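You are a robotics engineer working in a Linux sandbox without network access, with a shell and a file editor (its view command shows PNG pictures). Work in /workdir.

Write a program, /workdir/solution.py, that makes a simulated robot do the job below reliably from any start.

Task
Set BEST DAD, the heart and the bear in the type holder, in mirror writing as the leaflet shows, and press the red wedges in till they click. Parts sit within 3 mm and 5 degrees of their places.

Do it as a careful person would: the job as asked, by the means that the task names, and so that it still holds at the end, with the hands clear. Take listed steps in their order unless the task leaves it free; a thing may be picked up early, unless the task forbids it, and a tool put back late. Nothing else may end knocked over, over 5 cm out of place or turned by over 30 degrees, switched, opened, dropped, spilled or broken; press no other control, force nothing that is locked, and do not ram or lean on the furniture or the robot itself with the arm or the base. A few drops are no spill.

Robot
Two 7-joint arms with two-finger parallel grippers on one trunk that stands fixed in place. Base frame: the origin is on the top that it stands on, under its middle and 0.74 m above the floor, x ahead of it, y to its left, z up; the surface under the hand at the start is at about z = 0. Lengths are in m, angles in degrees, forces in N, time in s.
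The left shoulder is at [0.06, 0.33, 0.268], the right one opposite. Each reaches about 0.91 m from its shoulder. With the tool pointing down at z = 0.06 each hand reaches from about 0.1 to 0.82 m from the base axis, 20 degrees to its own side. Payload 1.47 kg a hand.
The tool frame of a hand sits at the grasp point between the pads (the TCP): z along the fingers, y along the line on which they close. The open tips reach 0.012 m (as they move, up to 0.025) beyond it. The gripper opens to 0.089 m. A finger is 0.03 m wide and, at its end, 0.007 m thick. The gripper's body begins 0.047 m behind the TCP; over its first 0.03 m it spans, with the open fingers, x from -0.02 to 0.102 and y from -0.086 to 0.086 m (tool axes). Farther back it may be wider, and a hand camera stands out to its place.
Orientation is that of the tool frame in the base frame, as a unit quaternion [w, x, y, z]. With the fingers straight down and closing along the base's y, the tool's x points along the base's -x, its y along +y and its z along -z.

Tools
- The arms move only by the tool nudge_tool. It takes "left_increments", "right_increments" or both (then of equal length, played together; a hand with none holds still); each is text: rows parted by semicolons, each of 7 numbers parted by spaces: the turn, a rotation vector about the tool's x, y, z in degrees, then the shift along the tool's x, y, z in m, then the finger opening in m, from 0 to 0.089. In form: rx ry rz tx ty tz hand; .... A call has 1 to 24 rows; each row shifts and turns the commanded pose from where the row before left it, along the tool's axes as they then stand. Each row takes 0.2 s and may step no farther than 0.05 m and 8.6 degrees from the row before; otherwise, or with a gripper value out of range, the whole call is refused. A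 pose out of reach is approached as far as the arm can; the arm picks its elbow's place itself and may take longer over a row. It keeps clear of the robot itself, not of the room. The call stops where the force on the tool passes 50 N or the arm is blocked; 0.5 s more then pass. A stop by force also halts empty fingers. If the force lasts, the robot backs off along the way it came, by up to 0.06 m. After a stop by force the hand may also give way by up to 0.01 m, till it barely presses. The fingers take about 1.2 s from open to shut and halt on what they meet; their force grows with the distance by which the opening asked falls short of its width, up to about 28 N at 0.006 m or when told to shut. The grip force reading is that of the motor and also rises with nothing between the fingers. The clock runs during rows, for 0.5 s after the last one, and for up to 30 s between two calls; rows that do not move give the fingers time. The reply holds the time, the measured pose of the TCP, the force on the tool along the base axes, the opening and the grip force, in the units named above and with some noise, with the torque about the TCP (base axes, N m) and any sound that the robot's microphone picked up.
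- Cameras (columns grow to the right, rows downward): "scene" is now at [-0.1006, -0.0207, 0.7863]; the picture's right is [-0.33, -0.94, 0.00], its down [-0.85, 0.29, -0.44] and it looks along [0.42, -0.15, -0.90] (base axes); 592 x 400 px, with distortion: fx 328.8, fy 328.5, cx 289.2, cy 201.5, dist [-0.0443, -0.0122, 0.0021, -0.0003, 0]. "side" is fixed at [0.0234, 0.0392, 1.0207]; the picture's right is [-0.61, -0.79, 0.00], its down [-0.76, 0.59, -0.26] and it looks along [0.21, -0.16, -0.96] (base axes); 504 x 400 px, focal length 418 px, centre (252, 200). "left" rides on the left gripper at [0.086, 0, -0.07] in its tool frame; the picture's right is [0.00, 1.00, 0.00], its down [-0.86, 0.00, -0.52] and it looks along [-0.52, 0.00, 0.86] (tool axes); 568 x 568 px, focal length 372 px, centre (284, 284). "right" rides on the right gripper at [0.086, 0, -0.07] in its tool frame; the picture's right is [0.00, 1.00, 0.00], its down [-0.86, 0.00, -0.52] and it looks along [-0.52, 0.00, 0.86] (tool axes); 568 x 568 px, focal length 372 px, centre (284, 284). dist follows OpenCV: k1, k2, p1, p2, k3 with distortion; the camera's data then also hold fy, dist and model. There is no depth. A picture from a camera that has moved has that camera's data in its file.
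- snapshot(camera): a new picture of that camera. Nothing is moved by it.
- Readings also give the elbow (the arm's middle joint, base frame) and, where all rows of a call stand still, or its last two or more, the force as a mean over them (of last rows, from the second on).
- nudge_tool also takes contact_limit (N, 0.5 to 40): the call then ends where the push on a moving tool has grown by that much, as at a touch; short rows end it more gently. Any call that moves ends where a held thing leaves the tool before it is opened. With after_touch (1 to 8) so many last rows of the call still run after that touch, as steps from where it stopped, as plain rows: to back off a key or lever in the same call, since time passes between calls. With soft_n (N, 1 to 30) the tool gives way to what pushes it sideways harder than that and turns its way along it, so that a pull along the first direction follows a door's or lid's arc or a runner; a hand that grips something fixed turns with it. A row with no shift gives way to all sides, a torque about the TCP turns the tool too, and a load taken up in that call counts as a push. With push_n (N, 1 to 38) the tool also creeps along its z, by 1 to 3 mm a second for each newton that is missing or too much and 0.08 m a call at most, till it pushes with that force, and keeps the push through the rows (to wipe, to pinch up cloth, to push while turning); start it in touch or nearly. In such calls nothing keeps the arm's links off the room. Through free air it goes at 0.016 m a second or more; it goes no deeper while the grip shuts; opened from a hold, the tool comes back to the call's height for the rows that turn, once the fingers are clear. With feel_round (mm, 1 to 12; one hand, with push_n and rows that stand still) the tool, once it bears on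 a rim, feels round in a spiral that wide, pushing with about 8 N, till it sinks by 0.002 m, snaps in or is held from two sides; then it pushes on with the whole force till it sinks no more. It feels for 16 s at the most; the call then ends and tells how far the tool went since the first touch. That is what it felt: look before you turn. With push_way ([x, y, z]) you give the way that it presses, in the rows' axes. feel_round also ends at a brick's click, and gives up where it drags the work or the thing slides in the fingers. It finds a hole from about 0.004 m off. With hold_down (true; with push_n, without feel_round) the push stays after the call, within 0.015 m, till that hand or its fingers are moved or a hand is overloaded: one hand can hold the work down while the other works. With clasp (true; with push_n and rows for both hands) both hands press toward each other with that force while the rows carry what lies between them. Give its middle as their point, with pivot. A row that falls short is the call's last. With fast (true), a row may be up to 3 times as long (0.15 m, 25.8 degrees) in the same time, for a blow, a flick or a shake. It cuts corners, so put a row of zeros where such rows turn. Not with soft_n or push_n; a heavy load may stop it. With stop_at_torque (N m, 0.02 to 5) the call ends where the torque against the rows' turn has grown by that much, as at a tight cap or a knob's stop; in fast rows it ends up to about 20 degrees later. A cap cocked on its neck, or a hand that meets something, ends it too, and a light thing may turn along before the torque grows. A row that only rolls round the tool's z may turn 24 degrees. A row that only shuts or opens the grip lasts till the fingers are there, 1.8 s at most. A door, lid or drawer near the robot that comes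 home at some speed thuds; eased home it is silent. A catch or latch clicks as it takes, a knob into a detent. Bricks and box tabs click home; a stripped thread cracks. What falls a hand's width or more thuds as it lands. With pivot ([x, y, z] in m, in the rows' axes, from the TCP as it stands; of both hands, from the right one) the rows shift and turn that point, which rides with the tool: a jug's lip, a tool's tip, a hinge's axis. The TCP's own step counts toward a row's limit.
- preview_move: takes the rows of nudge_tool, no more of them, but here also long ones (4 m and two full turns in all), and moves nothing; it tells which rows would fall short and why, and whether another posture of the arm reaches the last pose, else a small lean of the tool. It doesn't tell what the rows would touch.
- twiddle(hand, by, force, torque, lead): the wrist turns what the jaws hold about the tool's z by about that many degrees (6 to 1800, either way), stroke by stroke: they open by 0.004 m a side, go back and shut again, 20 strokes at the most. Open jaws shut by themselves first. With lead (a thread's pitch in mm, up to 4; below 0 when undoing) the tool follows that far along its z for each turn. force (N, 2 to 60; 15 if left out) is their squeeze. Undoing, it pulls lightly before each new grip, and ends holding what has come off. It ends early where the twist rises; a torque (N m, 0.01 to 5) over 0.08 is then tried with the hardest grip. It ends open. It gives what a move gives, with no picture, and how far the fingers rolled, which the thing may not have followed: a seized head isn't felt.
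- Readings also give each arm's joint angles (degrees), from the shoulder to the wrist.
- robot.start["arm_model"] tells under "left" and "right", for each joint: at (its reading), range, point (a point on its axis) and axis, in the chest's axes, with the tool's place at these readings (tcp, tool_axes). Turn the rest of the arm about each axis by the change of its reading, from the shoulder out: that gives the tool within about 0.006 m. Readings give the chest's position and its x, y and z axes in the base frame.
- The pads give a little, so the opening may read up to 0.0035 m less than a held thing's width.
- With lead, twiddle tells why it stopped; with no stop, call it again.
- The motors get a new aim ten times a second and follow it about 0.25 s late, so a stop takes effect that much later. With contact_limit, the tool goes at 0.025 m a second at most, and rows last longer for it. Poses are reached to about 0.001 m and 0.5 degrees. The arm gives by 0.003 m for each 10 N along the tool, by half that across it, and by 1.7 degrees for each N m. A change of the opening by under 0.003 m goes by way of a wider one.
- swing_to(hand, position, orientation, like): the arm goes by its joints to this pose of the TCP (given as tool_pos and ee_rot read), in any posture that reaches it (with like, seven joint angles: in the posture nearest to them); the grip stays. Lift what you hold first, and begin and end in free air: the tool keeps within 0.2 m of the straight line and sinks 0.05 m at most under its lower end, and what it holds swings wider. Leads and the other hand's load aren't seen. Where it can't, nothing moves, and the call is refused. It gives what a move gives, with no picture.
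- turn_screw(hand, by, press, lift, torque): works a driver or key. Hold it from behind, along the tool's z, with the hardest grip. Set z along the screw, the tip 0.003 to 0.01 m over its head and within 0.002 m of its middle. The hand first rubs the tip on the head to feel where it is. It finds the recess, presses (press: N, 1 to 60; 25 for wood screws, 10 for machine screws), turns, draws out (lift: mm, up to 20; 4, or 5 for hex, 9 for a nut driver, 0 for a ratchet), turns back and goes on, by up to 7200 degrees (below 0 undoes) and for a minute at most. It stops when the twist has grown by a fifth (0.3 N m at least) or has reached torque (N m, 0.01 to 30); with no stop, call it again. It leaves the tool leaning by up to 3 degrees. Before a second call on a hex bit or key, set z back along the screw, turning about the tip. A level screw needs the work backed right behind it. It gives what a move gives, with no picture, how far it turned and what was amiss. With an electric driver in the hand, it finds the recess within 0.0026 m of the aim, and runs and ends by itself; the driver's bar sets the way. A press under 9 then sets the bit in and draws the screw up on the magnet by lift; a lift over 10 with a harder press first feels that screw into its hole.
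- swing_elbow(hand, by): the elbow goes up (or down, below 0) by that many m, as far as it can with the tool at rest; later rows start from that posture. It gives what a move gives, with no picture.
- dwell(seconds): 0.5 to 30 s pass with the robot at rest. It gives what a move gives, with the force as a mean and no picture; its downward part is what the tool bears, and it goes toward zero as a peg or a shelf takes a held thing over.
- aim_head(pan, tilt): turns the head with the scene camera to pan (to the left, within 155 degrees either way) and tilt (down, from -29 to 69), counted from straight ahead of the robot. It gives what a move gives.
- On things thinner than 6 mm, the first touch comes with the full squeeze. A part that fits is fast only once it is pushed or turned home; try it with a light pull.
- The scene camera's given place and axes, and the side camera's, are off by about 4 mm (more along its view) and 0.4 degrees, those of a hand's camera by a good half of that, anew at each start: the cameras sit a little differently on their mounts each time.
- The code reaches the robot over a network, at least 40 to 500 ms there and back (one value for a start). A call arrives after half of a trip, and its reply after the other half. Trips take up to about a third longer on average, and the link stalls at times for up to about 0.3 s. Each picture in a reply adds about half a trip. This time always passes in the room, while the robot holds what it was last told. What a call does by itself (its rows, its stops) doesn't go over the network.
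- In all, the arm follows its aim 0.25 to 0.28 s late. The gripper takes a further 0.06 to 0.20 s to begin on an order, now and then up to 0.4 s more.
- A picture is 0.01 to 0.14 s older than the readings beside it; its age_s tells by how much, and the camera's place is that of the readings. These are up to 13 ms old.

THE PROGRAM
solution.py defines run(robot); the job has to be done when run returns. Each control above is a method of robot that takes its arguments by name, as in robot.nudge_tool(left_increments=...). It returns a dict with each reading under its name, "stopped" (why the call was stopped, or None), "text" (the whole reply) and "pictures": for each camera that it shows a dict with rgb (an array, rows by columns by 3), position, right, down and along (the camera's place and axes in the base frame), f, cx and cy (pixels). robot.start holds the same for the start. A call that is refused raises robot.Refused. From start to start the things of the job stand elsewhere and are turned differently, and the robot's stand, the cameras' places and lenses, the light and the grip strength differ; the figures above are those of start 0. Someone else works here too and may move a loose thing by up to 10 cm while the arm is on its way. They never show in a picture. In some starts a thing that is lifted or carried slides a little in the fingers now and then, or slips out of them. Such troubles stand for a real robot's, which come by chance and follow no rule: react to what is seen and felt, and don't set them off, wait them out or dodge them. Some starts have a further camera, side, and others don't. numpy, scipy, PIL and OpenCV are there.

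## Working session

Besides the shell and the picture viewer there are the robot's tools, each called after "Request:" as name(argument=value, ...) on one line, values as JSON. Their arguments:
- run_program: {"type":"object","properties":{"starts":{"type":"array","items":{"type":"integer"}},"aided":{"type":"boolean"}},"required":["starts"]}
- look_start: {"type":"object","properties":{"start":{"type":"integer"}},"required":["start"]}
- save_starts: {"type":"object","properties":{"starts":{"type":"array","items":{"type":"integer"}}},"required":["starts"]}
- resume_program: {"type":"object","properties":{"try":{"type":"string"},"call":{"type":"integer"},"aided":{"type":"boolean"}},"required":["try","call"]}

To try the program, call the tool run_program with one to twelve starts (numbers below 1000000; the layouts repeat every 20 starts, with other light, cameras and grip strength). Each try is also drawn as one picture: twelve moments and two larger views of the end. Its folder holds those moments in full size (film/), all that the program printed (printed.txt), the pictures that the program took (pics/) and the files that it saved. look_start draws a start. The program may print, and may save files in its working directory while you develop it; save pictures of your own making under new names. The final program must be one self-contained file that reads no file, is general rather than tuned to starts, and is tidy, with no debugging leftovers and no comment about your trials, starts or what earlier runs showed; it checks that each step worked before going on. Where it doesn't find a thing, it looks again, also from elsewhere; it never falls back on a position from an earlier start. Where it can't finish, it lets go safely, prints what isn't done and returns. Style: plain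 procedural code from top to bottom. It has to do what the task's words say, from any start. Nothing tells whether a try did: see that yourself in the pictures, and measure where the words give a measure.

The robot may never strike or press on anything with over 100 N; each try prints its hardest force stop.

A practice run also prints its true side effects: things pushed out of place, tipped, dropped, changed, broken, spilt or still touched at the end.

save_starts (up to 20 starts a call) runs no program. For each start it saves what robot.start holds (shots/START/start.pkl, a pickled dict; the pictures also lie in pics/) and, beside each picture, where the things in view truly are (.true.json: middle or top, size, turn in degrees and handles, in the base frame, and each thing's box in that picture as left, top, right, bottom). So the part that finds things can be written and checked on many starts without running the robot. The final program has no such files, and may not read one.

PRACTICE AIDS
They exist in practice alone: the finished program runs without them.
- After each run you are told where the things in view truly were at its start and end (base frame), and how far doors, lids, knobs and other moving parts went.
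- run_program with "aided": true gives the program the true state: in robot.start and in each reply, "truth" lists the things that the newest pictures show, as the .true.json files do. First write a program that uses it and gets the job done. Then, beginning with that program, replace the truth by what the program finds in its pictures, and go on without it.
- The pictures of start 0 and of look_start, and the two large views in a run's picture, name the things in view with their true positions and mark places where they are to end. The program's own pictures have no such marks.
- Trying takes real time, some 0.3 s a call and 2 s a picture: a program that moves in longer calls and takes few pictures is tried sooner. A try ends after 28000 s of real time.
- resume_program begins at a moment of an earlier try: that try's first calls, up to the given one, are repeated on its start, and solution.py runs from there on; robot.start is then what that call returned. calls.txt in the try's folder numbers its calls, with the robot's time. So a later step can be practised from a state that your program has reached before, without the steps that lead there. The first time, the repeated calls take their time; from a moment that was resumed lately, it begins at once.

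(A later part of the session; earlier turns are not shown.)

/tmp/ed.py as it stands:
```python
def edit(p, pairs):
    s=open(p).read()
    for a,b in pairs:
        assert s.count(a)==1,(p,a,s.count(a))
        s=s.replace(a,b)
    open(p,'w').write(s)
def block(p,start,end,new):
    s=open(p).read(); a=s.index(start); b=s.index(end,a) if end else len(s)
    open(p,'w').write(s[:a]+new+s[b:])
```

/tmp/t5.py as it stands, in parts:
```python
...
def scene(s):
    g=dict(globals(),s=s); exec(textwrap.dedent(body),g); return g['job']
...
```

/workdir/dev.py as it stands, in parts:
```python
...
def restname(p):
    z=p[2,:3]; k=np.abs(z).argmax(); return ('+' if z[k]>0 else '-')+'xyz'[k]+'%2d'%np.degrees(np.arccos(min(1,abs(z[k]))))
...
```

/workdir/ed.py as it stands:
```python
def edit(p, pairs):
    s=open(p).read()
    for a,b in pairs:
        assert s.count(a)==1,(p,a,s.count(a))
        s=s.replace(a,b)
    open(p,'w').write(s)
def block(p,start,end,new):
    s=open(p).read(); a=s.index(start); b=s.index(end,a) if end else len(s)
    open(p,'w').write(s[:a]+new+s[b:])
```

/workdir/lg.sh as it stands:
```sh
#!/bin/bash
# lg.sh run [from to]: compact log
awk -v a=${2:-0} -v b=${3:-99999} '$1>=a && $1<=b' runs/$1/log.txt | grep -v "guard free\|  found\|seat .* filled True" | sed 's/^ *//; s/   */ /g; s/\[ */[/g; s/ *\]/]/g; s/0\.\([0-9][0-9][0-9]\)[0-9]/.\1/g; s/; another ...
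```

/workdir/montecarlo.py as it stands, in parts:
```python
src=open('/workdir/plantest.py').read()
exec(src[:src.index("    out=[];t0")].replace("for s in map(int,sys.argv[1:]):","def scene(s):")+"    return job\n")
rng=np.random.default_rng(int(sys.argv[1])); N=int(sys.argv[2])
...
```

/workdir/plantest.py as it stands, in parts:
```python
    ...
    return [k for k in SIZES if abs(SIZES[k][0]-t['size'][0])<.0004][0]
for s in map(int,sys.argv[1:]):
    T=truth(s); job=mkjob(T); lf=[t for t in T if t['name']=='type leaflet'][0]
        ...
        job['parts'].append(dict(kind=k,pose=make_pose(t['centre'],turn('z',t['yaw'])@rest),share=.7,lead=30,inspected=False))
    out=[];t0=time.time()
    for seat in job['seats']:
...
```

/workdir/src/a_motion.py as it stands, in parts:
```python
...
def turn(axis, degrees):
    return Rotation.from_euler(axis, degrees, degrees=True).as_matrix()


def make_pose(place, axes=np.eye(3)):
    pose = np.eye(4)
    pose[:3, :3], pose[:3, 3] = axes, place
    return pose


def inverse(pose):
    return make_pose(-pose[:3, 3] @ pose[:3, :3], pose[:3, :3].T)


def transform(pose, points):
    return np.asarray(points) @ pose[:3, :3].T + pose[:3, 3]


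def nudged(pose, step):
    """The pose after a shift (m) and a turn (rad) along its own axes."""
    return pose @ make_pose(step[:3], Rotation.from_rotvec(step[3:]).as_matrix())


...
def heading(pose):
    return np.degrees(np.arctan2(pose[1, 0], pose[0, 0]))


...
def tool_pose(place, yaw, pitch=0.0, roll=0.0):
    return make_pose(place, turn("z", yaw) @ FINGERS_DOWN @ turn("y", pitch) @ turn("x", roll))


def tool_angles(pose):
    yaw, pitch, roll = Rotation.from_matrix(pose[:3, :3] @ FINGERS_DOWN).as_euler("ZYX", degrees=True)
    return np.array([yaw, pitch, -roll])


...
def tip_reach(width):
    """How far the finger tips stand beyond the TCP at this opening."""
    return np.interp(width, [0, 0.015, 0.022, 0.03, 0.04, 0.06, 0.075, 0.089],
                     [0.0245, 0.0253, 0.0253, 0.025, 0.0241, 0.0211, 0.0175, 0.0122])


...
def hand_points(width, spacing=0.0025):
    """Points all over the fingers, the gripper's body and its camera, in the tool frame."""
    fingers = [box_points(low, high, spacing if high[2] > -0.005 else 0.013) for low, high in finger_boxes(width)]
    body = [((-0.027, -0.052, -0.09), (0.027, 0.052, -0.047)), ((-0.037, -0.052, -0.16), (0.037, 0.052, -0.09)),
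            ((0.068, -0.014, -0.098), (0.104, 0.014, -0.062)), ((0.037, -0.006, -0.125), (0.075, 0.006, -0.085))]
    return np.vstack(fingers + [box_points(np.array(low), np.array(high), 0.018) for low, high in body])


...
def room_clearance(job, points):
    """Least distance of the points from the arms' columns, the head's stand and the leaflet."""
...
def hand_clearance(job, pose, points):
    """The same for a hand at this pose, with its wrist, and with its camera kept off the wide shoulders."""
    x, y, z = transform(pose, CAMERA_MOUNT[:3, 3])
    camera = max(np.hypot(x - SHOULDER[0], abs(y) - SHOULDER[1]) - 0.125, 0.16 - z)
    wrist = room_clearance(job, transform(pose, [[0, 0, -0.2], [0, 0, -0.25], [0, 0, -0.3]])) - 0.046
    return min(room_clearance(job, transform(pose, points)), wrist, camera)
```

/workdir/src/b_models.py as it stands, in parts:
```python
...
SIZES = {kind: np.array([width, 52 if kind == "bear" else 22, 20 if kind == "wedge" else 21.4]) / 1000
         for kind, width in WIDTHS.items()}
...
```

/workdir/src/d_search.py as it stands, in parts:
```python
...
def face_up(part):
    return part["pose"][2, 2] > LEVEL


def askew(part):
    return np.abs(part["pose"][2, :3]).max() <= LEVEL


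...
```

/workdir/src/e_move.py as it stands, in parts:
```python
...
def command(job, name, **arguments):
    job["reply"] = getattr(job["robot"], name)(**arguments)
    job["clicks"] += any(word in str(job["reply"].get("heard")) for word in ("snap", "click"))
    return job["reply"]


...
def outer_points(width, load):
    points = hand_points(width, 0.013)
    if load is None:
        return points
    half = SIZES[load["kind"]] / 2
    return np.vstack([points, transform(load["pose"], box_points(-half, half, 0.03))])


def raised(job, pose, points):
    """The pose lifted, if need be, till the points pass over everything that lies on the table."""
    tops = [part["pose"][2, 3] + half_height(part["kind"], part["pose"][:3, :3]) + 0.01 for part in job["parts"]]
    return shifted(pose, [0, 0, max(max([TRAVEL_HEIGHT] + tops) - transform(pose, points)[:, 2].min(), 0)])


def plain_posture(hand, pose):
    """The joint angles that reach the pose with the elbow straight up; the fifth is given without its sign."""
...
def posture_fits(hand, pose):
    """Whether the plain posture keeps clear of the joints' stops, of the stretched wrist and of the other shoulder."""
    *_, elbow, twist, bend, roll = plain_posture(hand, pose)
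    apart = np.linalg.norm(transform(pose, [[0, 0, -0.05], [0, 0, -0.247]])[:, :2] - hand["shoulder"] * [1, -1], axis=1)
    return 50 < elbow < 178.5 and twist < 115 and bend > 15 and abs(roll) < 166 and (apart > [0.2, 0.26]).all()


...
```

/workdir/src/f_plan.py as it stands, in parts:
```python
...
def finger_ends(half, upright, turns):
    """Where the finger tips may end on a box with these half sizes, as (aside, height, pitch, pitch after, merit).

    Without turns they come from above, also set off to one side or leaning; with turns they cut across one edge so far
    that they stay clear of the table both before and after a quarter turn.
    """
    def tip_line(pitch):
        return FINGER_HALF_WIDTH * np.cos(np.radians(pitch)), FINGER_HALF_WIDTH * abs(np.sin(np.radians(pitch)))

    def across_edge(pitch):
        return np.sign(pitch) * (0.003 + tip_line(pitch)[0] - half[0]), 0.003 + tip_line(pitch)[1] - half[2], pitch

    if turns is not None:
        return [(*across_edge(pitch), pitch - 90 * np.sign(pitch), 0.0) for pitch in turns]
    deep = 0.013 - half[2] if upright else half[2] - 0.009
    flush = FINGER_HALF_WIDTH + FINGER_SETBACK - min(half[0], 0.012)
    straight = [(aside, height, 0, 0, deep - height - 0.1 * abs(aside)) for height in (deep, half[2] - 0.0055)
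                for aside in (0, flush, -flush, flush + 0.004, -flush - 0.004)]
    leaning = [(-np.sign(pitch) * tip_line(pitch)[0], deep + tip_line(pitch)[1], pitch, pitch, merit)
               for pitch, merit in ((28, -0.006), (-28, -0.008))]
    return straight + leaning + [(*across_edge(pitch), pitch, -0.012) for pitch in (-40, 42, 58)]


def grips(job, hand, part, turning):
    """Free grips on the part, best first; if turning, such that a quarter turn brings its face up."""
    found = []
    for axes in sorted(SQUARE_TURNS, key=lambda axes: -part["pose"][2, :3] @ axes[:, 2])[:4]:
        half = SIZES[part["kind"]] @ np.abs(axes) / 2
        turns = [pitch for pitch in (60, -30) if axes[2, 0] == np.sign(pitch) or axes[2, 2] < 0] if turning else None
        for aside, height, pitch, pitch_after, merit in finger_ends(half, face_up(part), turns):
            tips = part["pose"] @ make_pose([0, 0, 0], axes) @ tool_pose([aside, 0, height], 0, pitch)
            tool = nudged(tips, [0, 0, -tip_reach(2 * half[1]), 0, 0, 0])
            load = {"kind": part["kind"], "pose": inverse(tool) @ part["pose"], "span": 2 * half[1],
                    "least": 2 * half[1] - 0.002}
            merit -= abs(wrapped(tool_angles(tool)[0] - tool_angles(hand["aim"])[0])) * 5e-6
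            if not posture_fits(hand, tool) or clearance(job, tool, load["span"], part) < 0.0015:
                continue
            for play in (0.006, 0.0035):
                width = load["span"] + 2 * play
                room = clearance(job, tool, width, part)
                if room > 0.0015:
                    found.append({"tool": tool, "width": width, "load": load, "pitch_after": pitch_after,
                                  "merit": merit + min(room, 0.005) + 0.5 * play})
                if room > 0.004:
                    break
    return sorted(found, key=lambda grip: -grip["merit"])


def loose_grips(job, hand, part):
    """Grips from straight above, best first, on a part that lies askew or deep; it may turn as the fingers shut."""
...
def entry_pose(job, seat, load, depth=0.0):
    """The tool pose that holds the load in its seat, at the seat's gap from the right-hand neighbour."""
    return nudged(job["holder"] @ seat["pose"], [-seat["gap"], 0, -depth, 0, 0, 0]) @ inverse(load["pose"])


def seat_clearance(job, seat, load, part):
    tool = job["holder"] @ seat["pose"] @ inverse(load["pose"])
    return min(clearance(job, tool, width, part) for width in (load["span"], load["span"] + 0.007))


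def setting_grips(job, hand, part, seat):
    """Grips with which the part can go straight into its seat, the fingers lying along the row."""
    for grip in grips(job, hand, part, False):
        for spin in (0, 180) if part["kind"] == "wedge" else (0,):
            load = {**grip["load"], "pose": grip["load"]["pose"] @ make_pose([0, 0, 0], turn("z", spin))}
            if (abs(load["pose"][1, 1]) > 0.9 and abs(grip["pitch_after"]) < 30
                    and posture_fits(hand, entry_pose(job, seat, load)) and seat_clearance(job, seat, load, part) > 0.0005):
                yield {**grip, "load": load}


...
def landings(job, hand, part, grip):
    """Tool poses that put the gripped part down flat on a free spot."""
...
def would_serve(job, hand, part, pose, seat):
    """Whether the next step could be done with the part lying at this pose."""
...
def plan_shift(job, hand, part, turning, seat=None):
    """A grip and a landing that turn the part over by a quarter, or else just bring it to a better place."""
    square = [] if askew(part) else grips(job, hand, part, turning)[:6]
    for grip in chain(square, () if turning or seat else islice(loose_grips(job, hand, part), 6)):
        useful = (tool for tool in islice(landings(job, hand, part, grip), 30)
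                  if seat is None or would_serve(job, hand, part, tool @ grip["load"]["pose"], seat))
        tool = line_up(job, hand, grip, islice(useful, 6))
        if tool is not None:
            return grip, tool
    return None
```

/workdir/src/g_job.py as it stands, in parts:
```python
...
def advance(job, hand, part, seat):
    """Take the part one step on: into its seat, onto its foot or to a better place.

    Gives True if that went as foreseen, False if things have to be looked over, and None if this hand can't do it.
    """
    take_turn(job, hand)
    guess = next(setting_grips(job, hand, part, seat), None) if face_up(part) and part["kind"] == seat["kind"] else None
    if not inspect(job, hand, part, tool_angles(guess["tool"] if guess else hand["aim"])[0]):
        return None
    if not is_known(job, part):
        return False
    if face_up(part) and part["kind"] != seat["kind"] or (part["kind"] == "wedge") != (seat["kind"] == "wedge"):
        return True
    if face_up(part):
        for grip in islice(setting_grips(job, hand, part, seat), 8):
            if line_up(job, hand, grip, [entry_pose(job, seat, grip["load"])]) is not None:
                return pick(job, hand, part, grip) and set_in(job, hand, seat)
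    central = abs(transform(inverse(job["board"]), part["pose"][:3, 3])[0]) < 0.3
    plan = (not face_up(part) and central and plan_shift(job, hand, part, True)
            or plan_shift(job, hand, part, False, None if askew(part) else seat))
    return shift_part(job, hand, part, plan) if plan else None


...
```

```bash
cd /workdir && cat > /tmp/t12.py <<'E'
src=open('/workdir/plantest.py').read()
exec(src[:src.index("    out=[];t0")].replace("for s in map(int,sys.argv[1:]):","def scene(s):")+"    return job\n")
for s in (12,7,8,9,16):
  job=scene(s)
  print(s,'holder',job['holder'][:3,3],'leaflet',job['leaflet'][:3,3])
  for q in job['seats'][:10]: q['filled']=True
  job['parts']=[p for p in job['parts'] if p['kind']=='wedge']
  for k in (9,10,11):
    seat=job['seats'][k]
    for q in job['seats']: q['filled']=False
    for q in job['seats'][:k]: q['filled']=True
    part=job['parts'][k-9]
    for side,hand in job['hands'].items():
        seen=set()
        for grip in grips(job,hand,part,False):
            for spin in (0,180):
                load = {**grip["load"], "pose": grip["load"]["pose"] @ make_pose([0, 0, 0], turn("z", spin))}
                if not (abs(load["pose"][1, 1]) > 0.9 and abs(grip["pitch_after"]) < 30): continue
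                tool = job["holder"] @ seat["pose"] @ inverse(load["pose"])
                pts=hand_points(round(load['span']+.007,3))
                key=(tuple(np.round(tool_angles(tool))),tuple(np.round(load['pose'][:3,3]*1000)))
                if key in seen: continue
                seen.add(key)
                if s==12 and k==10: print(k,side,np.round(tool_angles(tool)),np.round(load['pose'][:3,3]*1000,1),posture_fits(hand,entry_pose(job,seat,load)),'sc %.1f'%(1000*seat_clearance(job,seat,load,part)),'hc %.1f'%(1000*hand_clearance(job,tool,pts)), 'rc %.1f'%(1000*room_clearance(job,transform(tool,pts))))
E
python /tmp/t12.py
```

```text
12 holder [ 0.22 -0.05  0.02] leaflet [ 0.38 -0.05  0.  ]
10 right [ 90. -28.  -0.] [16.4  0.  27.9] False sc 1.8 hc 61.7 rc 61.7
10 right [-90. -28.   0.] [16.4  0.  27.9] True sc -0.0 hc 61.7 rc 61.7
7 holder [0.27 0.05 0.02] leaflet [0.44 0.1  0.  ]
8 holder [0.27 0.1  0.02] leaflet [0.43 0.03 0.  ]
9 holder [0.27 0.1  0.02] leaflet [0.45 0.14 0.  ]
16 holder [0.27 0.   0.02] leaflet [ 0.42 -0.03  0.  ]
```

```bash
cd /workdir && cat > /tmp/t12.py <<'E'
src=open('/workdir/plantest.py').read()
exec(src[:src.index("    out=[];t0")].replace("for s in map(int,sys.argv[1:]):","def scene(s):")+"    return job\n")
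for s in (12,0):
  job=scene(s)
  print([ (np.round(p['pose'][:3,3],3),restname(p['pose']),round(heading(p['pose']))) for p in job['parts'] if p['kind']=='wedge'])
  part=[p for p in job['parts'] if p['kind']=='wedge'][0]
  job['parts']=[part]; part['pose']=make_pose([0.25,0.1,0.019],turn('z',20))
  for k in (9,10,11):
    seat=job['seats'][k]
    for q in job['seats']: q['filled']=False
    for q in job['seats'][:k]: q['filled']=True
    for side,hand in job['hands'].items():
        seen=set()
        for grip in grips(job,hand,part,False):
            for spin in (0,180):
                load = {**grip["load"], "pose": grip["load"]["pose"] @ make_pose([0, 0, 0], turn("z", spin))}
                if not (abs(load["pose"][1, 1]) > 0.9 and abs(grip["pitch_after"]) < 30): continue
                tool = job["holder"] @ seat["pose"] @ inverse(load["pose"])
                pts=hand_points(round(load['span']+.007,3))
                key=(tuple(np.round(tool_angles(tool))),tuple(np.round(load['pose'][:3,3]*1000)))
                if key in seen: continue
                seen.add(key)
                if k==10 and posture_fits(hand,entry_pose(job,seat,load)): print(s,k,side,np.round(tool_angles(tool)),np.round(load['pose'][:3,3]*1000,1),'sc %.1f'%(1000*seat_clearance(job,seat,load,part)),'hc %.1f'%(1000*hand_clearance(job,tool,pts)), 'rc %.1f'%(1000*room_clearance(job,transform(tool,pts))))
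E
python /tmp/t12.py
```

```text
[(array([0.06, 0.1 , 0.01]), '+z 0', 23), (array([ 0.19, -0.28,  0.02]), '+z 0', 9), (array([0.2 , 0.17, 0.02]), '+z 0', -25)]
12 10 left [-90.   0.  -0.] [ 0.   0.  28.3] sc -0.0 hc 61.7 rc 61.7
12 10 left [90.  0. -0.] [ 0.   0.  28.3] sc -0.0 hc 61.7 rc 61.7
12 10 left [-90.   0.  -0.] [ 8.5  0.  28.3] sc -0.0 hc 61.7 rc 61.7
12 10 left [90.  0. -0.] [ 8.5  0.  28.3] sc -2.0 hc 61.7 rc 61.7
12 10 left [-90.   0.  -0.] [-8.5  0.  28.3] sc -2.0 hc 61.7 rc 61.7
12 10 left [90.  0. -0.] [-8.5  0.  28.3] sc -0.0 hc 61.7 rc 61.7
12 10 left [-90.   0.  -0.] [12.5  0.  28.3] sc -0.0 hc 61.7 rc 61.7
12 10 left [90.  0. -0.] [12.5  0.  28.3] sc -6.0 hc 61.7 rc 61.7
12 10 left [-90.   0.  -0.] [-12.5  -0.   28.3] sc -6.0 hc 61.7 rc 61.7
12 10 left [90.  0. -0.] [-12.5  -0.   28.3] sc -0.0 hc 61.7 rc 61.7
12 10 left [90.  0. -0.] [12.5  0.  28.3] sc -6.0 hc 61.7 rc 61.7
12 10 left [-90.   0.  -0.] [12.5  0.  28.3] sc -0.0 hc 61.7 rc 61.7
12 10 left [90.  0. -0.] [-12.5   0.   28.3] sc -0.0 hc 61.7 rc 61.7
12 10 left [-90.   0.  -0.] [-12.5   0.   28.3] sc -6.0 hc 61.7 rc 61.7
12 10 left [-90.   0.  -0.] [ 0.   0.  29.8] sc -0.0 hc 61.7 rc 61.7
12 10 left [90.  0. -0.] [ 0.   0.  29.8] sc -0.0 hc 61.7 rc 61.7
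12 10 left [-90.   0.  -0.] [ 8.5  0.  29.8] sc -0.0 hc 61.7 rc 61.7
12 10 left [90.  0. -0.] [ 8.5  0.  29.8] sc -2.0 hc 61.7 rc 61.7
12 10 left [-90.   0.  -0.] [-8.5  0.  29.8] sc -2.0 hc 61.7 rc 61.7
12 10 left [90.  0. -0.] [-8.5  0.  29.8] sc -0.0 hc 61.7 rc 61.7
12 10 left [-90.   0.  -0.] [12.5  0.  29.8] sc -0.0 hc 61.7 rc 61.7
12 10 left [90.  0. -0.] [12.5  0.  29.8] sc -6.0 hc 61.7 rc 61.7
12 10 left [-90.   0.  -0.] [-12.5  -0.   29.8] sc -6.0 hc 61.7 rc 61.7
12 10 left [90.  0. -0.] [-12.5  -0.   29.8] sc -0.0 hc 61.7 rc 61.7
12 10 left [90.  0. -0.] [12.5  0.  29.8] sc -6.0 hc 61.7 rc 61.7
12 10 left [-90.   0.  -0.] [12.5  0.  29.8] sc -0.0 hc 61.7 rc 61.7
12 10 left [90.  0. -0.] [-12.5   0.   29.8] sc -0.0 hc 61.7 rc 61.7
12 10 left [-90.   0.  -0.] [-12.5   0.   29.8] sc -6.0 hc 61.7 rc 61.7
12 10 right [90.  0. -0.] [ 0.   0.  28.3] sc -0.0 hc 61.7 rc 61.7
12 10 right [-90.   0.  -0.] [ 0.   0.  28.3] sc -0.0 hc 61.7 rc 61.7
12 10 right [90.  0. -0.] [ 8.5 -0.  28.3] sc -2.0 hc 61.7 rc 61.7
12 10 right [-90.   0.  -0.] [ 8.5 -0.  28.3] sc -0.0 hc 61.7 rc 61.7
12 10 right [90.  0. -0.] [-8.5 -0.  28.3] sc -0.0 hc 61.7 rc 61.7
12 10 right [-90.   0.  -0.] [-8.5 -0.  28.3] sc -2.0 hc 61.7 rc 61.7
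12 10 right [90.  0. -0.] [12.5  0.  28.3] sc -6.0 hc 61.7 rc 61.7
12 10 right [-90.   0.  -0.] [12.5  0.  28.3] sc -0.0 hc 61.7 rc 61.7
12 10 right [90.  0. -0.] [-12.5   0.   28.3] sc -0.0 hc 61.7 rc 61.7
12 10 right [-90.   0.  -0.] [-12.5   0.   28.3] sc -6.0 hc 61.7 rc 61.7
12 10 right [-90.   0.  -0.] [12.5  0.  28.3] sc -0.0 hc 61.7 rc 61.7
12 10 right [90.  0. -0.] [12.5  0.  28.3] sc -6.0 hc 61.7 rc 61.7
12 10 right [-90.   0.  -0.] [-12.5  -0.   28.3] sc -6.0 hc 61.7 rc 61.7
12 10 right [90.  0. -0.] [-12.5  -0.   28.3] sc -0.0 hc 61.7 rc 61.7
12 10 right [90.  0. -0.] [ 0.   0.  29.8] sc -0.0 hc 61.7 rc 61.7
12 10 right [-90.   0.  -0.] [ 0.   0.  29.8] sc -0.0 hc 61.7 rc 61.7
12 10 right [90.  0. -0.] [ 8.5 -0.  29.8] sc -2.0 hc 61.7 rc 61.7
12 10 right [-90.   0.  -0.] [ 8.5 -0.  29.8] sc -0.0 hc 61.7 rc 61.7
12 10 right [90.  0. -0.] [-8.5 -0.  29.8] sc -0.0 hc 61.7 rc 61.7
12 10 right [-90.   0.  -0.] [-8.5 -0.  29.8] sc -2.0 hc 61.7 rc 61.7
12 10 right [90.  0. -0.] [12.5  0.  29.8] sc -6.0 hc 61.7 rc 61.7
12 10 right [-90.   0.  -0.] [12.5  0.  29.8] sc -0.0 hc 61.7 rc 61.7
12 10 right [90.  0. -0.] [-12.5   0.   29.8] sc -0.0 hc 61.7 rc 61.7
12 10 right [-90.   0.  -0.] [-12.5   0.   29.8] sc -6.0 hc 61.7 rc 61.7
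12 10 right [-90.   0.  -0.] [12.5  0.  29.8] sc -0.0 hc 61.7 rc 61.7
12 10 right [90.  0. -0.] [12.5  0.  29.8] sc -6.0 hc 61.7 rc 61.7
12 10 right [-90.   0.  -0.] [-12.5  -0.   29.8] sc -6.0 hc 61.7 rc 61.7
12 10 right [90.  0. -0.] [-12.5  -0.   29.8] sc -0.0 hc 61.7 rc 61.7
12 10 right [-90. -28.   0.] [16.4 -0.  27.9] sc -0.0 hc 61.7 rc 61.7
[(array([ 0.16, -0.07,  0.01]), '+z 0', 144), (array([ 0.39, -0.34,  0.02]), '+z 0', -136), (array([ 0.22, -0.07,  0.02]), '+z 0', 101)]
0 10 left [-90.   0.  -0.] [ 0.   0.  28.3] sc 0.0 hc 151.7 rc 151.7
0 10 left [90.  0. -0.] [ 0.   0.  28.3] sc 0.0 hc 151.7 rc 151.7
0 10 left [-90.   0.  -0.] [ 8.5  0.  28.3] sc 0.0 hc 151.4 rc 151.4
0 10 left [90.  0. -0.] [ 8.5  0.  28.3] sc -2.0 hc 151.9 rc 151.9
0 10 left [-90.   0.  -0.] [-8.5  0.  28.3] sc -2.0 hc 151.9 rc 151.9
0 10 left [90.  0. -0.] [-8.5  0.  28.3] sc 0.0 hc 151.4 rc 151.4
0 10 left [-90.   0.  -0.] [12.5  0.  28.3] sc 0.0 hc 151.3 rc 151.3
0 10 left [90.  0. -0.] [12.5  0.  28.3] sc -6.0 hc 152.1 rc 152.1
0 10 left [-90.   0.  -0.] [-12.5  -0.   28.3] sc -6.0 hc 152.1 rc 152.1
0 10 left [90.  0. -0.] [-12.5  -0.   28.3] sc 0.0 hc 149.5 rc 151.3
0 10 left [90.  0. -0.] [12.5  0.  28.3] sc -6.0 hc 152.1 rc 152.1
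0 10 left [-90.   0.  -0.] [12.5  0.  28.3] sc 0.0 hc 151.3 rc 151.3
0 10 left [90.  0. -0.] [-12.5   0.   28.3] sc 0.0 hc 149.5 rc 151.3
0 10 left [-90.   0.  -0.] [-12.5   0.   28.3] sc -6.0 hc 152.1 rc 152.1
0 10 left [-90.   0.  -0.] [ 0.   0.  29.8] sc 0.0 hc 152.4 rc 152.4
0 10 left [90.  0. -0.] [ 0.   0.  29.8] sc 0.0 hc 152.4 rc 152.4
0 10 left [-90.   0.  -0.] [ 8.5  0.  29.8] sc 0.0 hc 152.1 rc 152.1
0 10 left [90.  0. -0.] [ 8.5  0.  29.8] sc -2.0 hc 152.6 rc 152.6
0 10 left [-90.   0.  -0.] [-8.5  0.  29.8] sc -2.0 hc 152.6 rc 152.6
0 10 left [90.  0. -0.] [-8.5  0.  29.8] sc 0.0 hc 151.5 rc 152.1
0 10 left [-90.   0.  -0.] [12.5  0.  29.8] sc 0.0 hc 152.0 rc 152.0
0 10 left [90.  0. -0.] [12.5  0.  29.8] sc -6.0 hc 152.8 rc 152.8
0 10 left [-90.   0.  -0.] [-12.5  -0.   29.8] sc -6.0 hc 152.8 rc 152.8
0 10 left [90.  0. -0.] [-12.5  -0.   29.8] sc 0.0 hc 149.5 rc 152.0
0 10 left [90.  0. -0.] [12.5  0.  29.8] sc -6.0 hc 152.8 rc 152.8
0 10 left [-90.   0.  -0.] [12.5  0.  29.8] sc 0.0 hc 152.0 rc 152.0
0 10 left [90.  0. -0.] [-12.5   0.   29.8] sc 0.0 hc 149.5 rc 152.0
0 10 left [-90.   0.  -0.] [-12.5   0.   29.8] sc -6.0 hc 152.8 rc 152.8
0 10 left [-90.  28.  -0.] [-16.4   0.   27.9] sc 1.8 hc 148.8 rc 148.8
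0 10 left [ 90. -28.   0.] [16.4  0.  27.9] sc 1.8 hc 145.2 rc 148.8
0 10 right [90.  0. -0.] [ 0.   0.  28.3] sc 0.0 hc 151.7 rc 151.7
0 10 right [-90.   0.  -0.] [ 0.   0.  28.3] sc 0.0 hc 151.7 rc 151.7
0 10 right [90.  0. -0.] [ 8.5 -0.  28.3] sc -2.0 hc 151.9 rc 151.9
0 10 right [-90.   0.  -0.] [ 8.5 -0.  28.3] sc 0.0 hc 151.4 rc 151.4
0 10 right [90.  0. -0.] [-8.5 -0.  28.3] sc 0.0 hc 151.4 rc 151.4
0 10 right [-90.   0.  -0.] [-8.5 -0.  28.3] sc -2.0 hc 151.9 rc 151.9
0 10 right [90.  0. -0.] [12.5  0.  28.3] sc -6.0 hc 152.1 rc 152.1
0 10 right [-90.   0.  -0.] [12.5  0.  28.3] sc 0.0 hc 151.3 rc 151.3
0 10 right [90.  0. -0.] [-12.5   0.   28.3] sc 0.0 hc 149.5 rc 151.3
0 10 right [-90.   0.  -0.] [-12.5   0.   28.3] sc -6.0 hc 152.1 rc 152.1
0 10 right [-90.   0.  -0.] [12.5  0.  28.3] sc 0.0 hc 151.3 rc 151.3
0 10 right [90.  0. -0.] [12.5  0.  28.3] sc -6.0 hc 152.1 rc 152.1
0 10 right [-90.   0.  -0.] [-12.5  -0.   28.3] sc -6.0 hc 152.1 rc 152.1
0 10 right [90.  0. -0.] [-12.5  -0.   28.3] sc 0.0 hc 149.5 rc 151.3
0 10 right [90.  0. -0.] [ 0.   0.  29.8] sc 0.0 hc 152.4 rc 152.4
0 10 right [-90.   0.  -0.] [ 0.   0.  29.8] sc 0.0 hc 152.4 rc 152.4
0 10 right [90.  0. -0.] [ 8.5 -0.  29.8] sc -2.0 hc 152.6 rc 152.6
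0 10 right [-90.   0.  -0.] [ 8.5 -0.  29.8] sc 0.0 hc 152.1 rc 152.1
0 10 right [90.  0. -0.] [-8.5 -0.  29.8] sc 0.0 hc 151.5 rc 152.1
0 10 right [-90.   0.  -0.] [-8.5 -0.  29.8] sc -2.0 hc 152.6 rc 152.6
0 10 right [90.  0. -0.] [12.5  0.  29.8] sc -6.0 hc 152.8 rc 152.8
0 10 right [-90.   0.  -0.] [12.5  0.  29.8] sc 0.0 hc 152.0 rc 152.0
0 10 right [90.  0. -0.] [-12.5   0.   29.8] sc 0.0 hc 149.5 rc 152.0
0 10 right [-90.   0.  -0.] [-12.5   0.   29.8] sc -6.0 hc 152.8 rc 152.8
0 10 right [-90.   0.  -0.] [12.5  0.  29.8] sc 0.0 hc 152.0 rc 152.0
0 10 right [90.  0. -0.] [12.5  0.  29.8] sc -6.0 hc 152.8 rc 152.8
0 10 right [-90.   0.  -0.] [-12.5  -0.   29.8] sc -6.0 hc 152.8 rc 152.8
0 10 right [90.  0. -0.] [-12.5  -0.   29.8] sc 0.0 hc 149.5 rc 152.0
0 10 right [90. 28. -0.] [-16.4  -0.   27.9] sc 0.0 hc 150.3 rc 150.3
0 10 right [-90.  28.  -0.] [-16.4  -0.   27.9] sc 1.8 hc 148.8 rc 148.8
0 10 right [ 90. -28.   0.] [16.4 -0.  27.9] sc 1.8 hc 145.2 rc 148.8
0 10 right [-90. -28.   0.] [16.4 -0.  27.9] sc 0.0 hc 150.3 rc 150.3
```

```bash
cd /workdir && ./lg.sh 013_start52 | tail -42 | cut -c1-170; echo; ./lg.sh 013_start48 | tail -22 | cut -c1-200
```

```text
763.2 unreachable left (.189 -.284 .084 | 157 0 -0) row 1: meets the other arm; short by 0.054 m and 0.0 degrees; no clear posture reaches the last pose from here; it d o
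763.2 no travel left (.290 -.119 .160 | 157 0 -0) (.189 -.284 .084 | 157 0 -0)
769.1 unreachable left (.189 -.284 .084 | -143 0 -0) row 1: meets the other arm; short by 0.044 m and 0.0 degrees; no clear posture reaches the last pose from here; it do
769.1 unreachable left (.189 -.284 .084 | -143 0 -0) row 2: meets the other arm; short by 0.042 m and 0.0 degrees; no clear posture reaches the last pose from here; it do
769.1 unreachable left (.189 -.284 .084 | -143 0 -0) row 1: meets the other arm; short by 0.066 m and 0.0 degrees; no clear posture reaches the last pose from here; it d 
769.1 no travel left (.290 -.120 .159 | -143 0 -0) (.189 -.284 .084 | -143 0 -0)
775.9 unreachable left (.186 -.263 .096 | 97 15 -0) row 1: meets the other arm; short by 0.03 m and 2.0 degrees; no clear posture reaches the last pose from here; it does
775.9 unreachable left (.186 -.263 .096 | 97 15 -0) row 2: meets the other arm; short by 0.021 m and 0.0 degrees; no clear posture reaches the last pose from here; it doe
775.9 unreachable left (.186 -.263 .096 | 97 15 -0) row 3: meets the other arm; short by 0.02 m and 0.0 degrees; no clear posture reaches the last pose from here; it does
775.9 no travel left (.290 -.120 .160 | 97 0 -0) (.186 -.263 .096 | 97 15 -0)
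782.3 unreachable left (.189 -.284 .084 | -173 0 -0) row 1: meets the other arm; short by 0.044 m and 0.0 degrees; no clear posture reaches the last pose from here; it do
782.3 unreachable left (.189 -.284 .084 | -173 0 -0) row 2: meets the other arm; short by 0.042 m and 0.0 degrees; no clear posture reaches the last pose from here; it do
782.3 unreachable left (.189 -.284 .084 | -173 0 -0) row 1: meets the other arm; short by 0.066 m and 0.0 degrees; no clear posture reaches the last pose from here; it d 
782.3 no travel left (.290 -.120 .159 | -173 0 -0) (.189 -.284 .084 | -173 0 -0)
786.9 read pic 46 2 wedge +z0 (.189 -.283 .018) yaw 9.4 sc 113 sh 0.56 lead 34
797.8 pick True (.188 -.284 .051 | -171 -28 0) open 0.034 w .022 in hand [16.4 0. 27.9]
802.1 hold True pic 47 [-0.5 0.4 -0.][0. -0. 0.] free [-1.9 0.4 -0.9][0. 2.8 -0.] holder [0.5 1.3] -89.38 sh [0.7 0.68 0.63]
811.4 ! nudge_tool left heard snap | guard w .022 F [0.8, 0.9, -0.5] 
811.4 guard STOP off [-0.2 0.4 3.2] F [0.8, 0.9, -0.5] w .022 
811.4 lowered True height 0.2
814.0 advance wedge right wedge +z0 (.060 .095 .010) yaw 24.2 sc 124 sh 0.51 lead 56
837.4 read pic 48 1 wedge +z0 (.060 .099 .009) yaw 24.4 sc 64 sh 0.56 lead 21
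847.9 pick True (.068 .103 .037 | -156 -0 -0) open 0.034 w .022 in hand [-8.5 0. 28.3]
851.4 hold True pic 49 [0. 0. -0.][-0. 0. 0.] free [1.2 0. -1.5][-0.2 2. 0.4] holder [-0. -1.] -89.55 sh [0.57 0.6 0.81]
858.2 settle True [0.8 0.3] -> 0.9 calls 3
865.4 settle True [1.3 0.3] -> 0.6 calls 3
867.2 guard STOP off [0.5 0.3 12.1] F [1.2, 0.3, -0.6] w .022 
870.6 hold True pic 50 [-0. 0. -0.][-0. 0. 0.] free [0.9 -0. -1.2][-0.3 2. 0.1] holder [0.1 0.2] -89.50 sh [0.58 0.62 0.81]
879.7 settle True [1.2 0.3] -> 0.8 calls 3
882.7 ! nudge_tool right heard snap | guard w .022 F [-0.1, 2.2, -1.3] 
882.7 guard STOP off [-0.3 -1. 2.7] F [-0.1, 2.2, -1.3] w .022 
882.7 lowered True height -0.3
887.6 sits B True pic 51 [1.1 -0.1 0.][0. 0. -0.1] 0.66
887.6 sits E True pic 51 [1. -0.1 -0.][-0. 0. 0.6] 0.64
887.6 sits S True pic 51 [0.7 -0.1 0.][0. -0. -0.4] 0.65
887.6 sits T True pic 51 [1. -0.2 -0.][-0. 0. 0.2] 0.66
887.6 sits D True pic 51 [1.1 0.3 0.][-0. 0. 0.2] 0.76
887.6 sits A True pic 51 [0.8 0.2 -0.][-0. 0. 0.8] 0.67
887.6 sits D True pic 51 [1. -0.4 0.][-0. 0. 0.5] 0.66
887.6 sits heart True pic 51 [1.1 -0. -0.][-0. 0. 0.3] 0.74
887.6 sits bear True pic 51 [0.8 -0.1 0.][-0. 0. 0.1] 0.60
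898.2 end calls 385 previews 224 pics 51 cpu 62 {'fit_pose': 6, 'read_part': 46, 'find_parts': 42, 'advance': 16, 'fill_seat': 16}

1322.4 ! nudge_tool right heard None | stopped | w .088 F [-0.4, 0.4, 1.0] time: 1322.4 / left_tool_pos: [.289, .560, .289] / left_ee_rot: [-0.002, 0.866, -0.501, 0.001] / left_force: [0.2, 
1324.5 unreachable right (.290 -.560 .290 | -120 0 -0) row 1: meets the other arm; short by 0.831 m and 0.0 degrees AP of 2
1324.5 unreachable right (.290 -.560 .290 | -120 0 -0) row 1: meets the other arm; short by 0.14 m and 0.0 degrees AP of 3
1324.5 unreachable right (.290 -.560 .290 | -120 0 -0) row 1: meets the other arm; short by 0.819 m and 0.0 degrees AP of 3
1324.5 no travel right (.222 .256 .151 | -120 0 -0) (.290 -.560 .290 | -120 0 -0)
1324.5 unreachable right (.290 -.560 .290 | 120 0 -0) row 1: meets the other arm; short by 0.831 m and 119.0 degrees AP of 2
1324.5 unreachable right (.290 -.560 .290 | 120 0 -0) row 1: meets the other arm; short by 0.105 m and 90.0 degrees AP of 3
1324.5 unreachable right (.290 -.560 .290 | 120 0 -0) row 1: meets the other arm; short by 0.819 m and 0.0 degrees AP of 3
1324.5 no travel right (.222 .256 .151 | -120 0 -0) (.290 -.560 .290 | 120 0 -0)
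1324.5 # unwind
1327.9 ! nudge_tool right heard None | stopped | w .088 F [-0.1, -0.2, 0.8] time: 1327.9 / left_tool_pos: [.289, .560, .289] / left_ee_rot: [-0.002, 0.866, -0.501, 0.001] / left_force: [-0.5
1330.0 unreachable right (.290 -.560 .290 | 120 0 -0) row 1: meets the other arm; short by 0.831 m and 119.0 degrees AP of 2
1330.0 unreachable right (.290 -.560 .290 | 120 0 -0) row 1: meets the other arm; short by 0.105 m and 90.0 degrees AP of 3
1330.0 unreachable right (.290 -.560 .290 | 120 0 -0) row 1: meets the other arm; short by 0.819 m and 0.0 degrees AP of 3
1330.0 no travel right (.222 .256 .151 | -120 0 -0) (.290 -.560 .290 | 120 0 -0)
1330.0 # unwind
1332.1 ! nudge_tool right heard None | stopped | w .088 F [1.5, 0.1, 0.9] time: 1332.1 / left_tool_pos: [.289, .560, .289] / left_ee_rot: [-0.002, 0.866, -0.501, 0.001] / left_force: [0.3, -
1334.2 unreachable right (.290 -.560 .290 | -120 0 -0) row 1: meets the other arm; short by 0.831 m and 0.0 degrees AP of 2
1334.2 unreachable right (.290 -.560 .290 | -120 0 -0) row 1: meets the other arm; short by 0.14 m and 0.0 degrees AP of 3
1334.2 unreachable right (.290 -.560 .290 | -120 0 -0) row 1: meets the other arm; short by 0.819 m and 0.0 degrees AP of 3
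1334.2 no travel right (.222 .256 .151 | -120 0 -0) (.290 -.560 .290 | -120 0 -0)
1334.2 end calls 522 previews 315 pics 72 cpu 95 {'find_route': 6, 'travel': 4, 'fit_pose': 10, 'read_part': 56, 'find_parts': 34, 'grips': 11, 'plan_shift': 19, 'advance': 55, 'fill_seat': 
```

```bash
cd /workdir && python - <<'E'
from ed import *
edit('src/e_move.py',[('''    apart = np.linalg.norm(transform(pose, [[0, 0, -0.05], [0, 0, -0.247]])[:, :2] - hand["shoulder"] * [1, -1], axis=1)
    return 50 < elbow < 178.5 and twist < 115 and bend > 15 and abs(roll) < 166 and (apart > [0.2, 0.26]).all()
''','''    body, flange = transform(pose, [[0, 0, -0.05], [0, 0, -0.247]]) - [*hand["shoulder"] * [1, -1], 0]
    apart = np.hypot(*body[:2]) > 0.2 and np.hypot(*flange[:2]) > np.interp(flange[2], [0.32, 0.4], [0.205, 0.26])
    return apart and 50 < elbow < 178.5 and twist < 115 and bend > 15 and abs(roll) < 166
''')])
edit('src/f_plan.py',[('for pitch, merit in ((28, -0.006), (-28, -0.008))]','for pitch, merit in ((28, -0.006), (-28, -0.008), (45, -0.013))]'),
('''            if (abs(load["pose"][1, 1]) > 0.9 and abs(grip["pitch_after"]) < 30
                    and posture_fits(hand, entry_pose(job, seat, load)) and seat_clearance(job, seat, load, part) > 0.0005):
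''','''            if (abs(load["pose"][1, 1]) > 0.9 and posture_fits(hand, entry_pose(job, seat, load))
                    and seat_clearance(job, seat, load, part) > 0.0005):
'''),
('''    square = [] if askew(part) else grips(job, hand, part, turning)[:6]
    for grip in chain(square, () if turning or seat else islice(loose_grips(job, hand, part), 6)):
        useful = (tool for tool in islice(landings(job, hand, part, grip), 30)
                  if seat is None or would_serve(job, hand, part, tool @ grip["load"]["pose"], seat))
''','''    square = [] if askew(part) else grips(job, hand, part, turning)[:6]
    for number, grip in enumerate(chain(square, () if turning else islice(loose_grips(job, hand, part), 6))):
        useful = (tool for tool in islice(landings(job, hand, part, grip), 30) if seat is None or number >= len(square)
                  or would_serve(job, hand, part, tool @ grip["load"]["pose"], seat))
''')])
edit('src/g_job.py',[('''    plan = (not face_up(part) and central and plan_shift(job, hand, part, True)
            or plan_shift(job, hand, part, False, None if askew(part) else seat))
''','''    plan = (not face_up(part) and central and plan_shift(job, hand, part, True)
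            or plan_shift(job, hand, part, False, seat))
''')])
E
time python plantest.py 12 7 8 9 16
```

```text
12 ['B/shift', 'D/set2@[ 0.08 -0.16]', 'wedge/None2@[ 0.19 -0.28]'] 28.2s
7 ['E/shift', 'wedge/shift', 'wedge/shift/shift/shift/shift/shift'] 171.6s
8 ['B/shift/turn', 'S/shift/turn', 'D/shift', 'A/shift', 'heart/shift', 'wedge/shift', 'wedge/set2@[0.18 0.2 ]'] 21.8s
9 ['E/shift', 'bear/shift', 'wedge/shift'] 13.6s
16 ['B/shift', 'S/shift/turn', 'T/turn/shift', 'A/shift/turn', 'heart/shift', 'bear/shift', 'wedge/shift/shift/shift/shift/shift', 'wedge/set2@[0.12 0.22]'] 169.0s
real	6m44.729s
user	6m44.691s
sys	0m0.073s
```

```bash
cd /workdir && cat > /tmp/t12.py <<'E'
src=open('/workdir/plantest.py').read()
exec(src[:src.index("    out=[];t0")].replace("for s in map(int,sys.argv[1:]):","def scene(s):")+"    return job\n")
for s in (12,7,16,8,9,0):
  job=scene(s)
  print(s,job['holder'][:2,3],job['leaflet'][:2,3])
  part=[p for p in job['parts'] if p['kind']=='wedge'][0]
  job['parts']=[part]; part['pose']=make_pose([0.25,0.1,0.019],turn('z',20))
  k=10; seat=job['seats'][k]
  for q in job['seats'][:k]: q['filled']=True
  half=SIZES['wedge']/2
  for aside,height,pitch,_,merit in finger_ends(half,True,None):
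    if pitch not in (28,-28,45): continue
    tips=tool_pose([aside,0,height],0,pitch); tool0=nudged(tips,[0,0,-tip_reach(.022),0,0,0])
    for spin in (0,180):
        load={'kind':'wedge','pose':inverse(tool0)@make_pose([0,0,0],turn('z',spin)),'span':.022}
        e=entry_pose(job,seat,load); sc=seat_clearance(job,seat,load,part)
        if sc<0.0005: continue
        for side,hand in job['hands'].items():
            up=raised(job,e,outer_points(.022,load))
            fl=transform(e,[0,0,-.247])
            print('  ',side,np.round(tool_angles(e)),'sc %.1f'%(sc*1000),posture_fits(hand,e),posture_fits(hand,up),np.round(plain_posture(hand,e)),np.round(plain_posture(hand,up))[3:],'apart %.3f z %.2f'%(np.hypot(*(fl[:2]-hand['shoulder']*[1,-1])),fl[2]), 'hc %.3f'%hand_clearance(job,up,outer_points(.022,load)))
E
python /tmp/t12.py
```

```text
12 [ 0.22 -0.05] [ 0.38 -0.05]
   left [-90.  28.  -0.] sc 1.8 False False [ 74.  22.   0. 117.   8.  68. 169.] [116.   8.  72. 168.] apart 0.219 z 0.27 hc 0.064
   right [-90.  28.  -0.] sc 1.8 False False [ 68.  -9.   0. 161.  80.  10. -99.] [169.  57.  11. -74.] apart 0.510 z 0.27 hc 0.064
   left [ 90. -28.   0.] sc 1.8 True True [ 74.  22.   0. 117.   8.  68. -11.] [116.   8.  72. -12.] apart 0.219 z 0.27 hc 0.064
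   right [ 90. -28.   0.] sc 1.8 False False [ 68.  -9.   0. 161.  80.  10.  81.] [169.  57.  11. 106.] apart 0.510 z 0.27 hc 0.064
7 [0.27 0.05] [0.44 0.1 ]
   left [-90.  28.  -0.] sc 1.8 True True [ 63.  11.   0. 134.  14.  61. 163.] [133.  13.  66. 161.] apart 0.329 z 0.27 hc 0.114
   right [-90.  28.  -0.] sc 1.8 False False [ 67.   9.   0. 140.  64.  12. -83.] [146.  55.  12. -74.] apart 0.434 z 0.27 hc 0.114
   left [ 90. -28.   0.] sc 1.8 True True [ 63.  11.   0. 134.  14.  61. -17.] [133.  13.  66. -19.] apart 0.329 z 0.27 hc 0.114
   right [ 90. -28.   0.] sc 1.8 False False [ 67.   9.   0. 140.  64.  12.  97.] [146.  55.  12. 106.] apart 0.434 z 0.27 hc 0.114
16 [0.27 0.  ] [ 0.42 -0.03]
   left [-90.  28.  -0.] sc 1.8 True True [ 66.  18.   0. 124.  12.  64. 164.] [123.  12.  69. 163.] apart 0.290 z 0.27 hc 0.114
   right [-90.  28.  -0.] sc 1.8 False False [ 64.   1.   0. 150.  75.  13. -98.] [155.  62.  14. -84.] apart 0.479 z 0.27 hc 0.114
   left [ 90. -28.   0.] sc 1.8 True True [ 66.  18.   0. 124.  12.  64. -16.] [123.  12.  69. -17.] apart 0.290 z 0.27 hc 0.114
   right [ 90. -28.   0.] sc 1.8 False False [ 64.   1.   0. 150.  75.  13.  82.] [155.  62.  14.  96.] apart 0.479 z 0.27 hc 0.114
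8 [0.27 0.1 ] [0.43 0.03]
   left [-90.  28.  -0.] sc 1.8 True True [ 59.   4.   0. 144.  16.  58. 161.] [142.  15.  64. 160.] apart 0.371 z 0.27 hc 0.114
   right [-90.  28.  -0.] sc 1.8 False False [ 70.  15.   0. 131.  51.  12. -68.] [137.  47.  12. -64.] apart 0.389 z 0.27 hc 0.114
   left [ 90. -28.   0.] sc 1.8 True True [ 59.   4.   0. 144.  16.  58. -19.] [142.  15.  64. -20.] apart 0.371 z 0.27 hc 0.114
   right [ 90. -28.   0.] sc 1.8 False False [ 70.  15.   0. 131.  51.  12. 112.] [137.  47.  12. 116.] apart 0.389 z 0.27 hc 0.114
9 [0.27 0.1 ] [0.45 0.14]
   left [-90.  28.  -0.] sc 1.8 True True [ 59.   4.   0. 144.  16.  58. 161.] [142.  15.  64. 160.] apart 0.371 z 0.27 hc 0.114
   right [-90.  28.  -0.] sc 1.8 False False [ 70.  15.   0. 131.  51.  12. -68.] [137.  47.  12. -64.] apart 0.389 z 0.27 hc 0.114
   left [ 90. -28.   0.] sc 1.8 True True [ 59.   4.   0. 144.  16.  58. -19.] [142.  15.  64. -20.] apart 0.371 z 0.27 hc 0.114
   right [ 90. -28.   0.] sc 1.8 False False [ 70.  15.   0. 131.  51.  12. 112.] [137.  47.  12. 116.] apart 0.389 z 0.27 hc 0.114
0 [ 0.32 -0.1 ] [ 0.5  -0.16]
   left [-90.  28.  -0.] sc 1.8 True True [ 66.  36.   0.  95.  12.  75. 161.] [ 94.  11.  79. 161.] apart 0.267 z 0.27 hc 0.157
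   right [-90.  28.  -0.] sc 1.8 True True [  42.   -8.    0.  162.   72.   22. -116.] [ 164.   58.   25. -102.] apart 0.591 z 0.27 hc 0.157
   left [ 90. -28.   0.] sc 1.8 True True [ 66.  36.   0.  95.  12.  75. -19.] [ 94.  11.  79. -19.] apart 0.267 z 0.27 hc 0.146
   right [ 90. -28.   0.] sc 1.8 True True [ 42.  -8.   0. 162.  72.  22.  64.] [164.  58.  25.  78.] apart 0.591 z 0.27 hc 0.146
```

```bash
cd /workdir && python - <<'E'
from ed import *
edit('src/f_plan.py',[('''    leaning = [(-np.sign(pitch) * tip_line(pitch)[0], deep + tip_line(pitch)[1], pitch, pitch, merit)
               for pitch, merit in ((28, -0.006), (-28, -0.008), (45, -0.013))]
''','''    leaning = [(shift - np.sign(pitch) * tip_line(pitch)[0], deep + tip_line(pitch)[1], pitch, pitch, merit)
               for pitch, shift, merit in ((28, 0, -0.006), (-28, 0, -0.008), (45, 0.0025, -0.013))]
''')])
E
cat > /tmp/t12.py <<'E'
src=open('/workdir/plantest.py').read()
exec(src[:src.index("    out=[];t0")].replace("for s in map(int,sys.argv[1:]):","def scene(s):")+"    return job\n")
print(sorted(set(tuple(np.round(scene(s)['holder'][:2,3],3)) for s in range(20))))
job=scene(0); job['leaflet']=None
for hx in (.22,.27,.32,.37):
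 for hy in (-.15,-.1,-.05,0,.05,.1,.15):
  job['holder'][:2,3]=job['board'][:2,3]=hx,hy
  part=[p for p in job['parts'] if p['kind']=='wedge'][0]
  job['parts']=[part]; part['pose']=make_pose([0.25,0.3,0.019],turn('z',20))
  k=10; seat=job['seats'][k]
  for q in job['seats'][:k]: q['filled']=True
  half=SIZES['wedge']/2; out=[]
  for aside,height,pitch,_,merit in finger_ends(half,True,None):
    if pitch not in (28,-28,45): continue
    tips=tool_pose([aside,0,height],0,pitch); tool0=nudged(tips,[0,0,-tip_reach(.022),0,0,0])
    for spin in (0,180):
        load={'kind':'wedge','pose':inverse(tool0)@make_pose([0,0,0],turn('z',spin)),'span':.022}
        e=entry_pose(job,seat,load); sc=seat_clearance(job,seat,load,part)
        if sc<0.0005: continue
        for side,hand in job['hands'].items():
            up=raised(job,e,outer_points(.022,load))
            if posture_fits(hand,e) and posture_fits(hand,up): out.append('%s%d/%d(%.1f)'%(side[0],round(tool_angles(e)[0]),pitch,sc*1000))
  print(hx,hy,out)
E
python /tmp/t12.py
```

```text
[(np.float64(0.22), np.float64(-0.05)), (np.float64(0.27), np.float64(0.0)), (np.float64(0.27), np.float64(0.05)), (np.float64(0.27), np.float64(0.1)), (np.float64(0.32), np.float64(-0.1)), (np.float64(0.32), np.float64(0.0)), (np.float64(0.32), np.float64(0.1))]
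0.22 -0.15 []
0.22 -0.1 []
0.22 -0.05 ['l90/-28(1.8)']
0.22 0 ['l90/-28(1.8)']
0.22 0.05 ['l90/-28(1.8)']
0.22 0.1 ['l-90/28(1.8)', 'l90/-28(1.8)']
0.22 0.15 ['l-90/28(1.8)', 'l90/-28(1.8)']
0.27 -0.15 ['r90/45(1.3)']
0.27 -0.1 ['l-90/28(1.8)', 'r-90/28(1.8)', 'l90/-28(1.8)', 'r90/-28(1.8)']
0.27 -0.05 ['l-90/28(1.8)', 'l90/-28(1.8)']
0.27 0 ['l-90/28(1.8)', 'l90/-28(1.8)']
0.27 0.05 ['l-90/28(1.8)', 'l90/-28(1.8)', 'l90/45(1.3)']
0.27 0.1 ['l-90/28(1.8)', 'l90/-28(1.8)', 'l90/45(1.3)']
0.27 0.15 ['l-90/28(1.8)', 'l90/-28(1.8)']
0.32 -0.15 ['l-90/28(1.8)', 'r-90/28(1.8)', 'l90/-28(1.8)', 'r90/-28(1.8)', 'l90/45(1.3)', 'r90/45(1.3)']
0.32 -0.1 ['l-90/28(1.8)', 'r-90/28(1.8)', 'l90/-28(1.8)', 'r90/-28(1.8)', 'l90/45(1.3)', 'r90/45(1.3)']
0.32 -0.05 ['l-90/28(1.8)', 'r-90/28(1.8)', 'l90/-28(1.8)', 'r90/-28(1.8)', 'l90/45(1.3)', 'r90/45(1.3)']
0.32 0 ['l-90/28(1.8)', 'r-90/28(1.8)', 'l90/-28(1.8)', 'r90/-28(1.8)', 'l90/45(1.3)', 'r90/45(1.3)']
0.32 0.05 ['l-90/28(1.8)', 'l90/-28(1.8)', 'l90/45(1.3)', 'r90/45(1.3)']
0.32 0.1 ['l-90/28(1.8)', 'l90/-28(1.8)', 'l90/45(1.3)', 'r90/45(1.3)']
0.32 0.15 ['l-90/28(1.8)', 'l90/-28(1.8)', 'l90/45(1.3)']
0.37 -0.15 ['l-90/28(1.8)', 'r-90/28(1.8)', 'l90/-28(1.8)', 'r90/-28(1.8)', 'l90/45(1.3)', 'r90/45(1.3)']
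0.37 -0.1 ['l-90/28(1.8)', 'r-90/28(1.8)', 'l90/-28(1.8)', 'r90/-28(1.8)', 'l90/45(1.3)', 'r90/45(1.3)']
0.37 -0.05 ['l-90/28(1.8)', 'r-90/28(1.8)', 'l90/-28(1.8)', 'r90/-28(1.8)', 'l90/45(1.3)', 'r90/45(1.3)']
0.37 0 ['l-90/28(1.8)', 'r-90/28(1.8)', 'l90/-28(1.8)', 'r90/-28(1.8)', 'l90/45(1.3)', 'r90/45(1.3)']
0.37 0.05 ['l-90/28(1.8)', 'r-90/28(1.8)', 'l90/-28(1.8)', 'r90/-28(1.8)', 'l90/45(1.3)', 'r90/45(1.3)']
0.37 0.1 ['l-90/28(1.8)', 'r-90/28(1.8)', 'l90/-28(1.8)', 'r90/-28(1.8)', 'l90/45(1.3)', 'r90/45(1.3)']
0.37 0.15 ['l-90/28(1.8)', 'r-90/28(1.8)', 'l90/-28(1.8)', 'r90/-28(1.8)', 'l90/45(1.3)']
```

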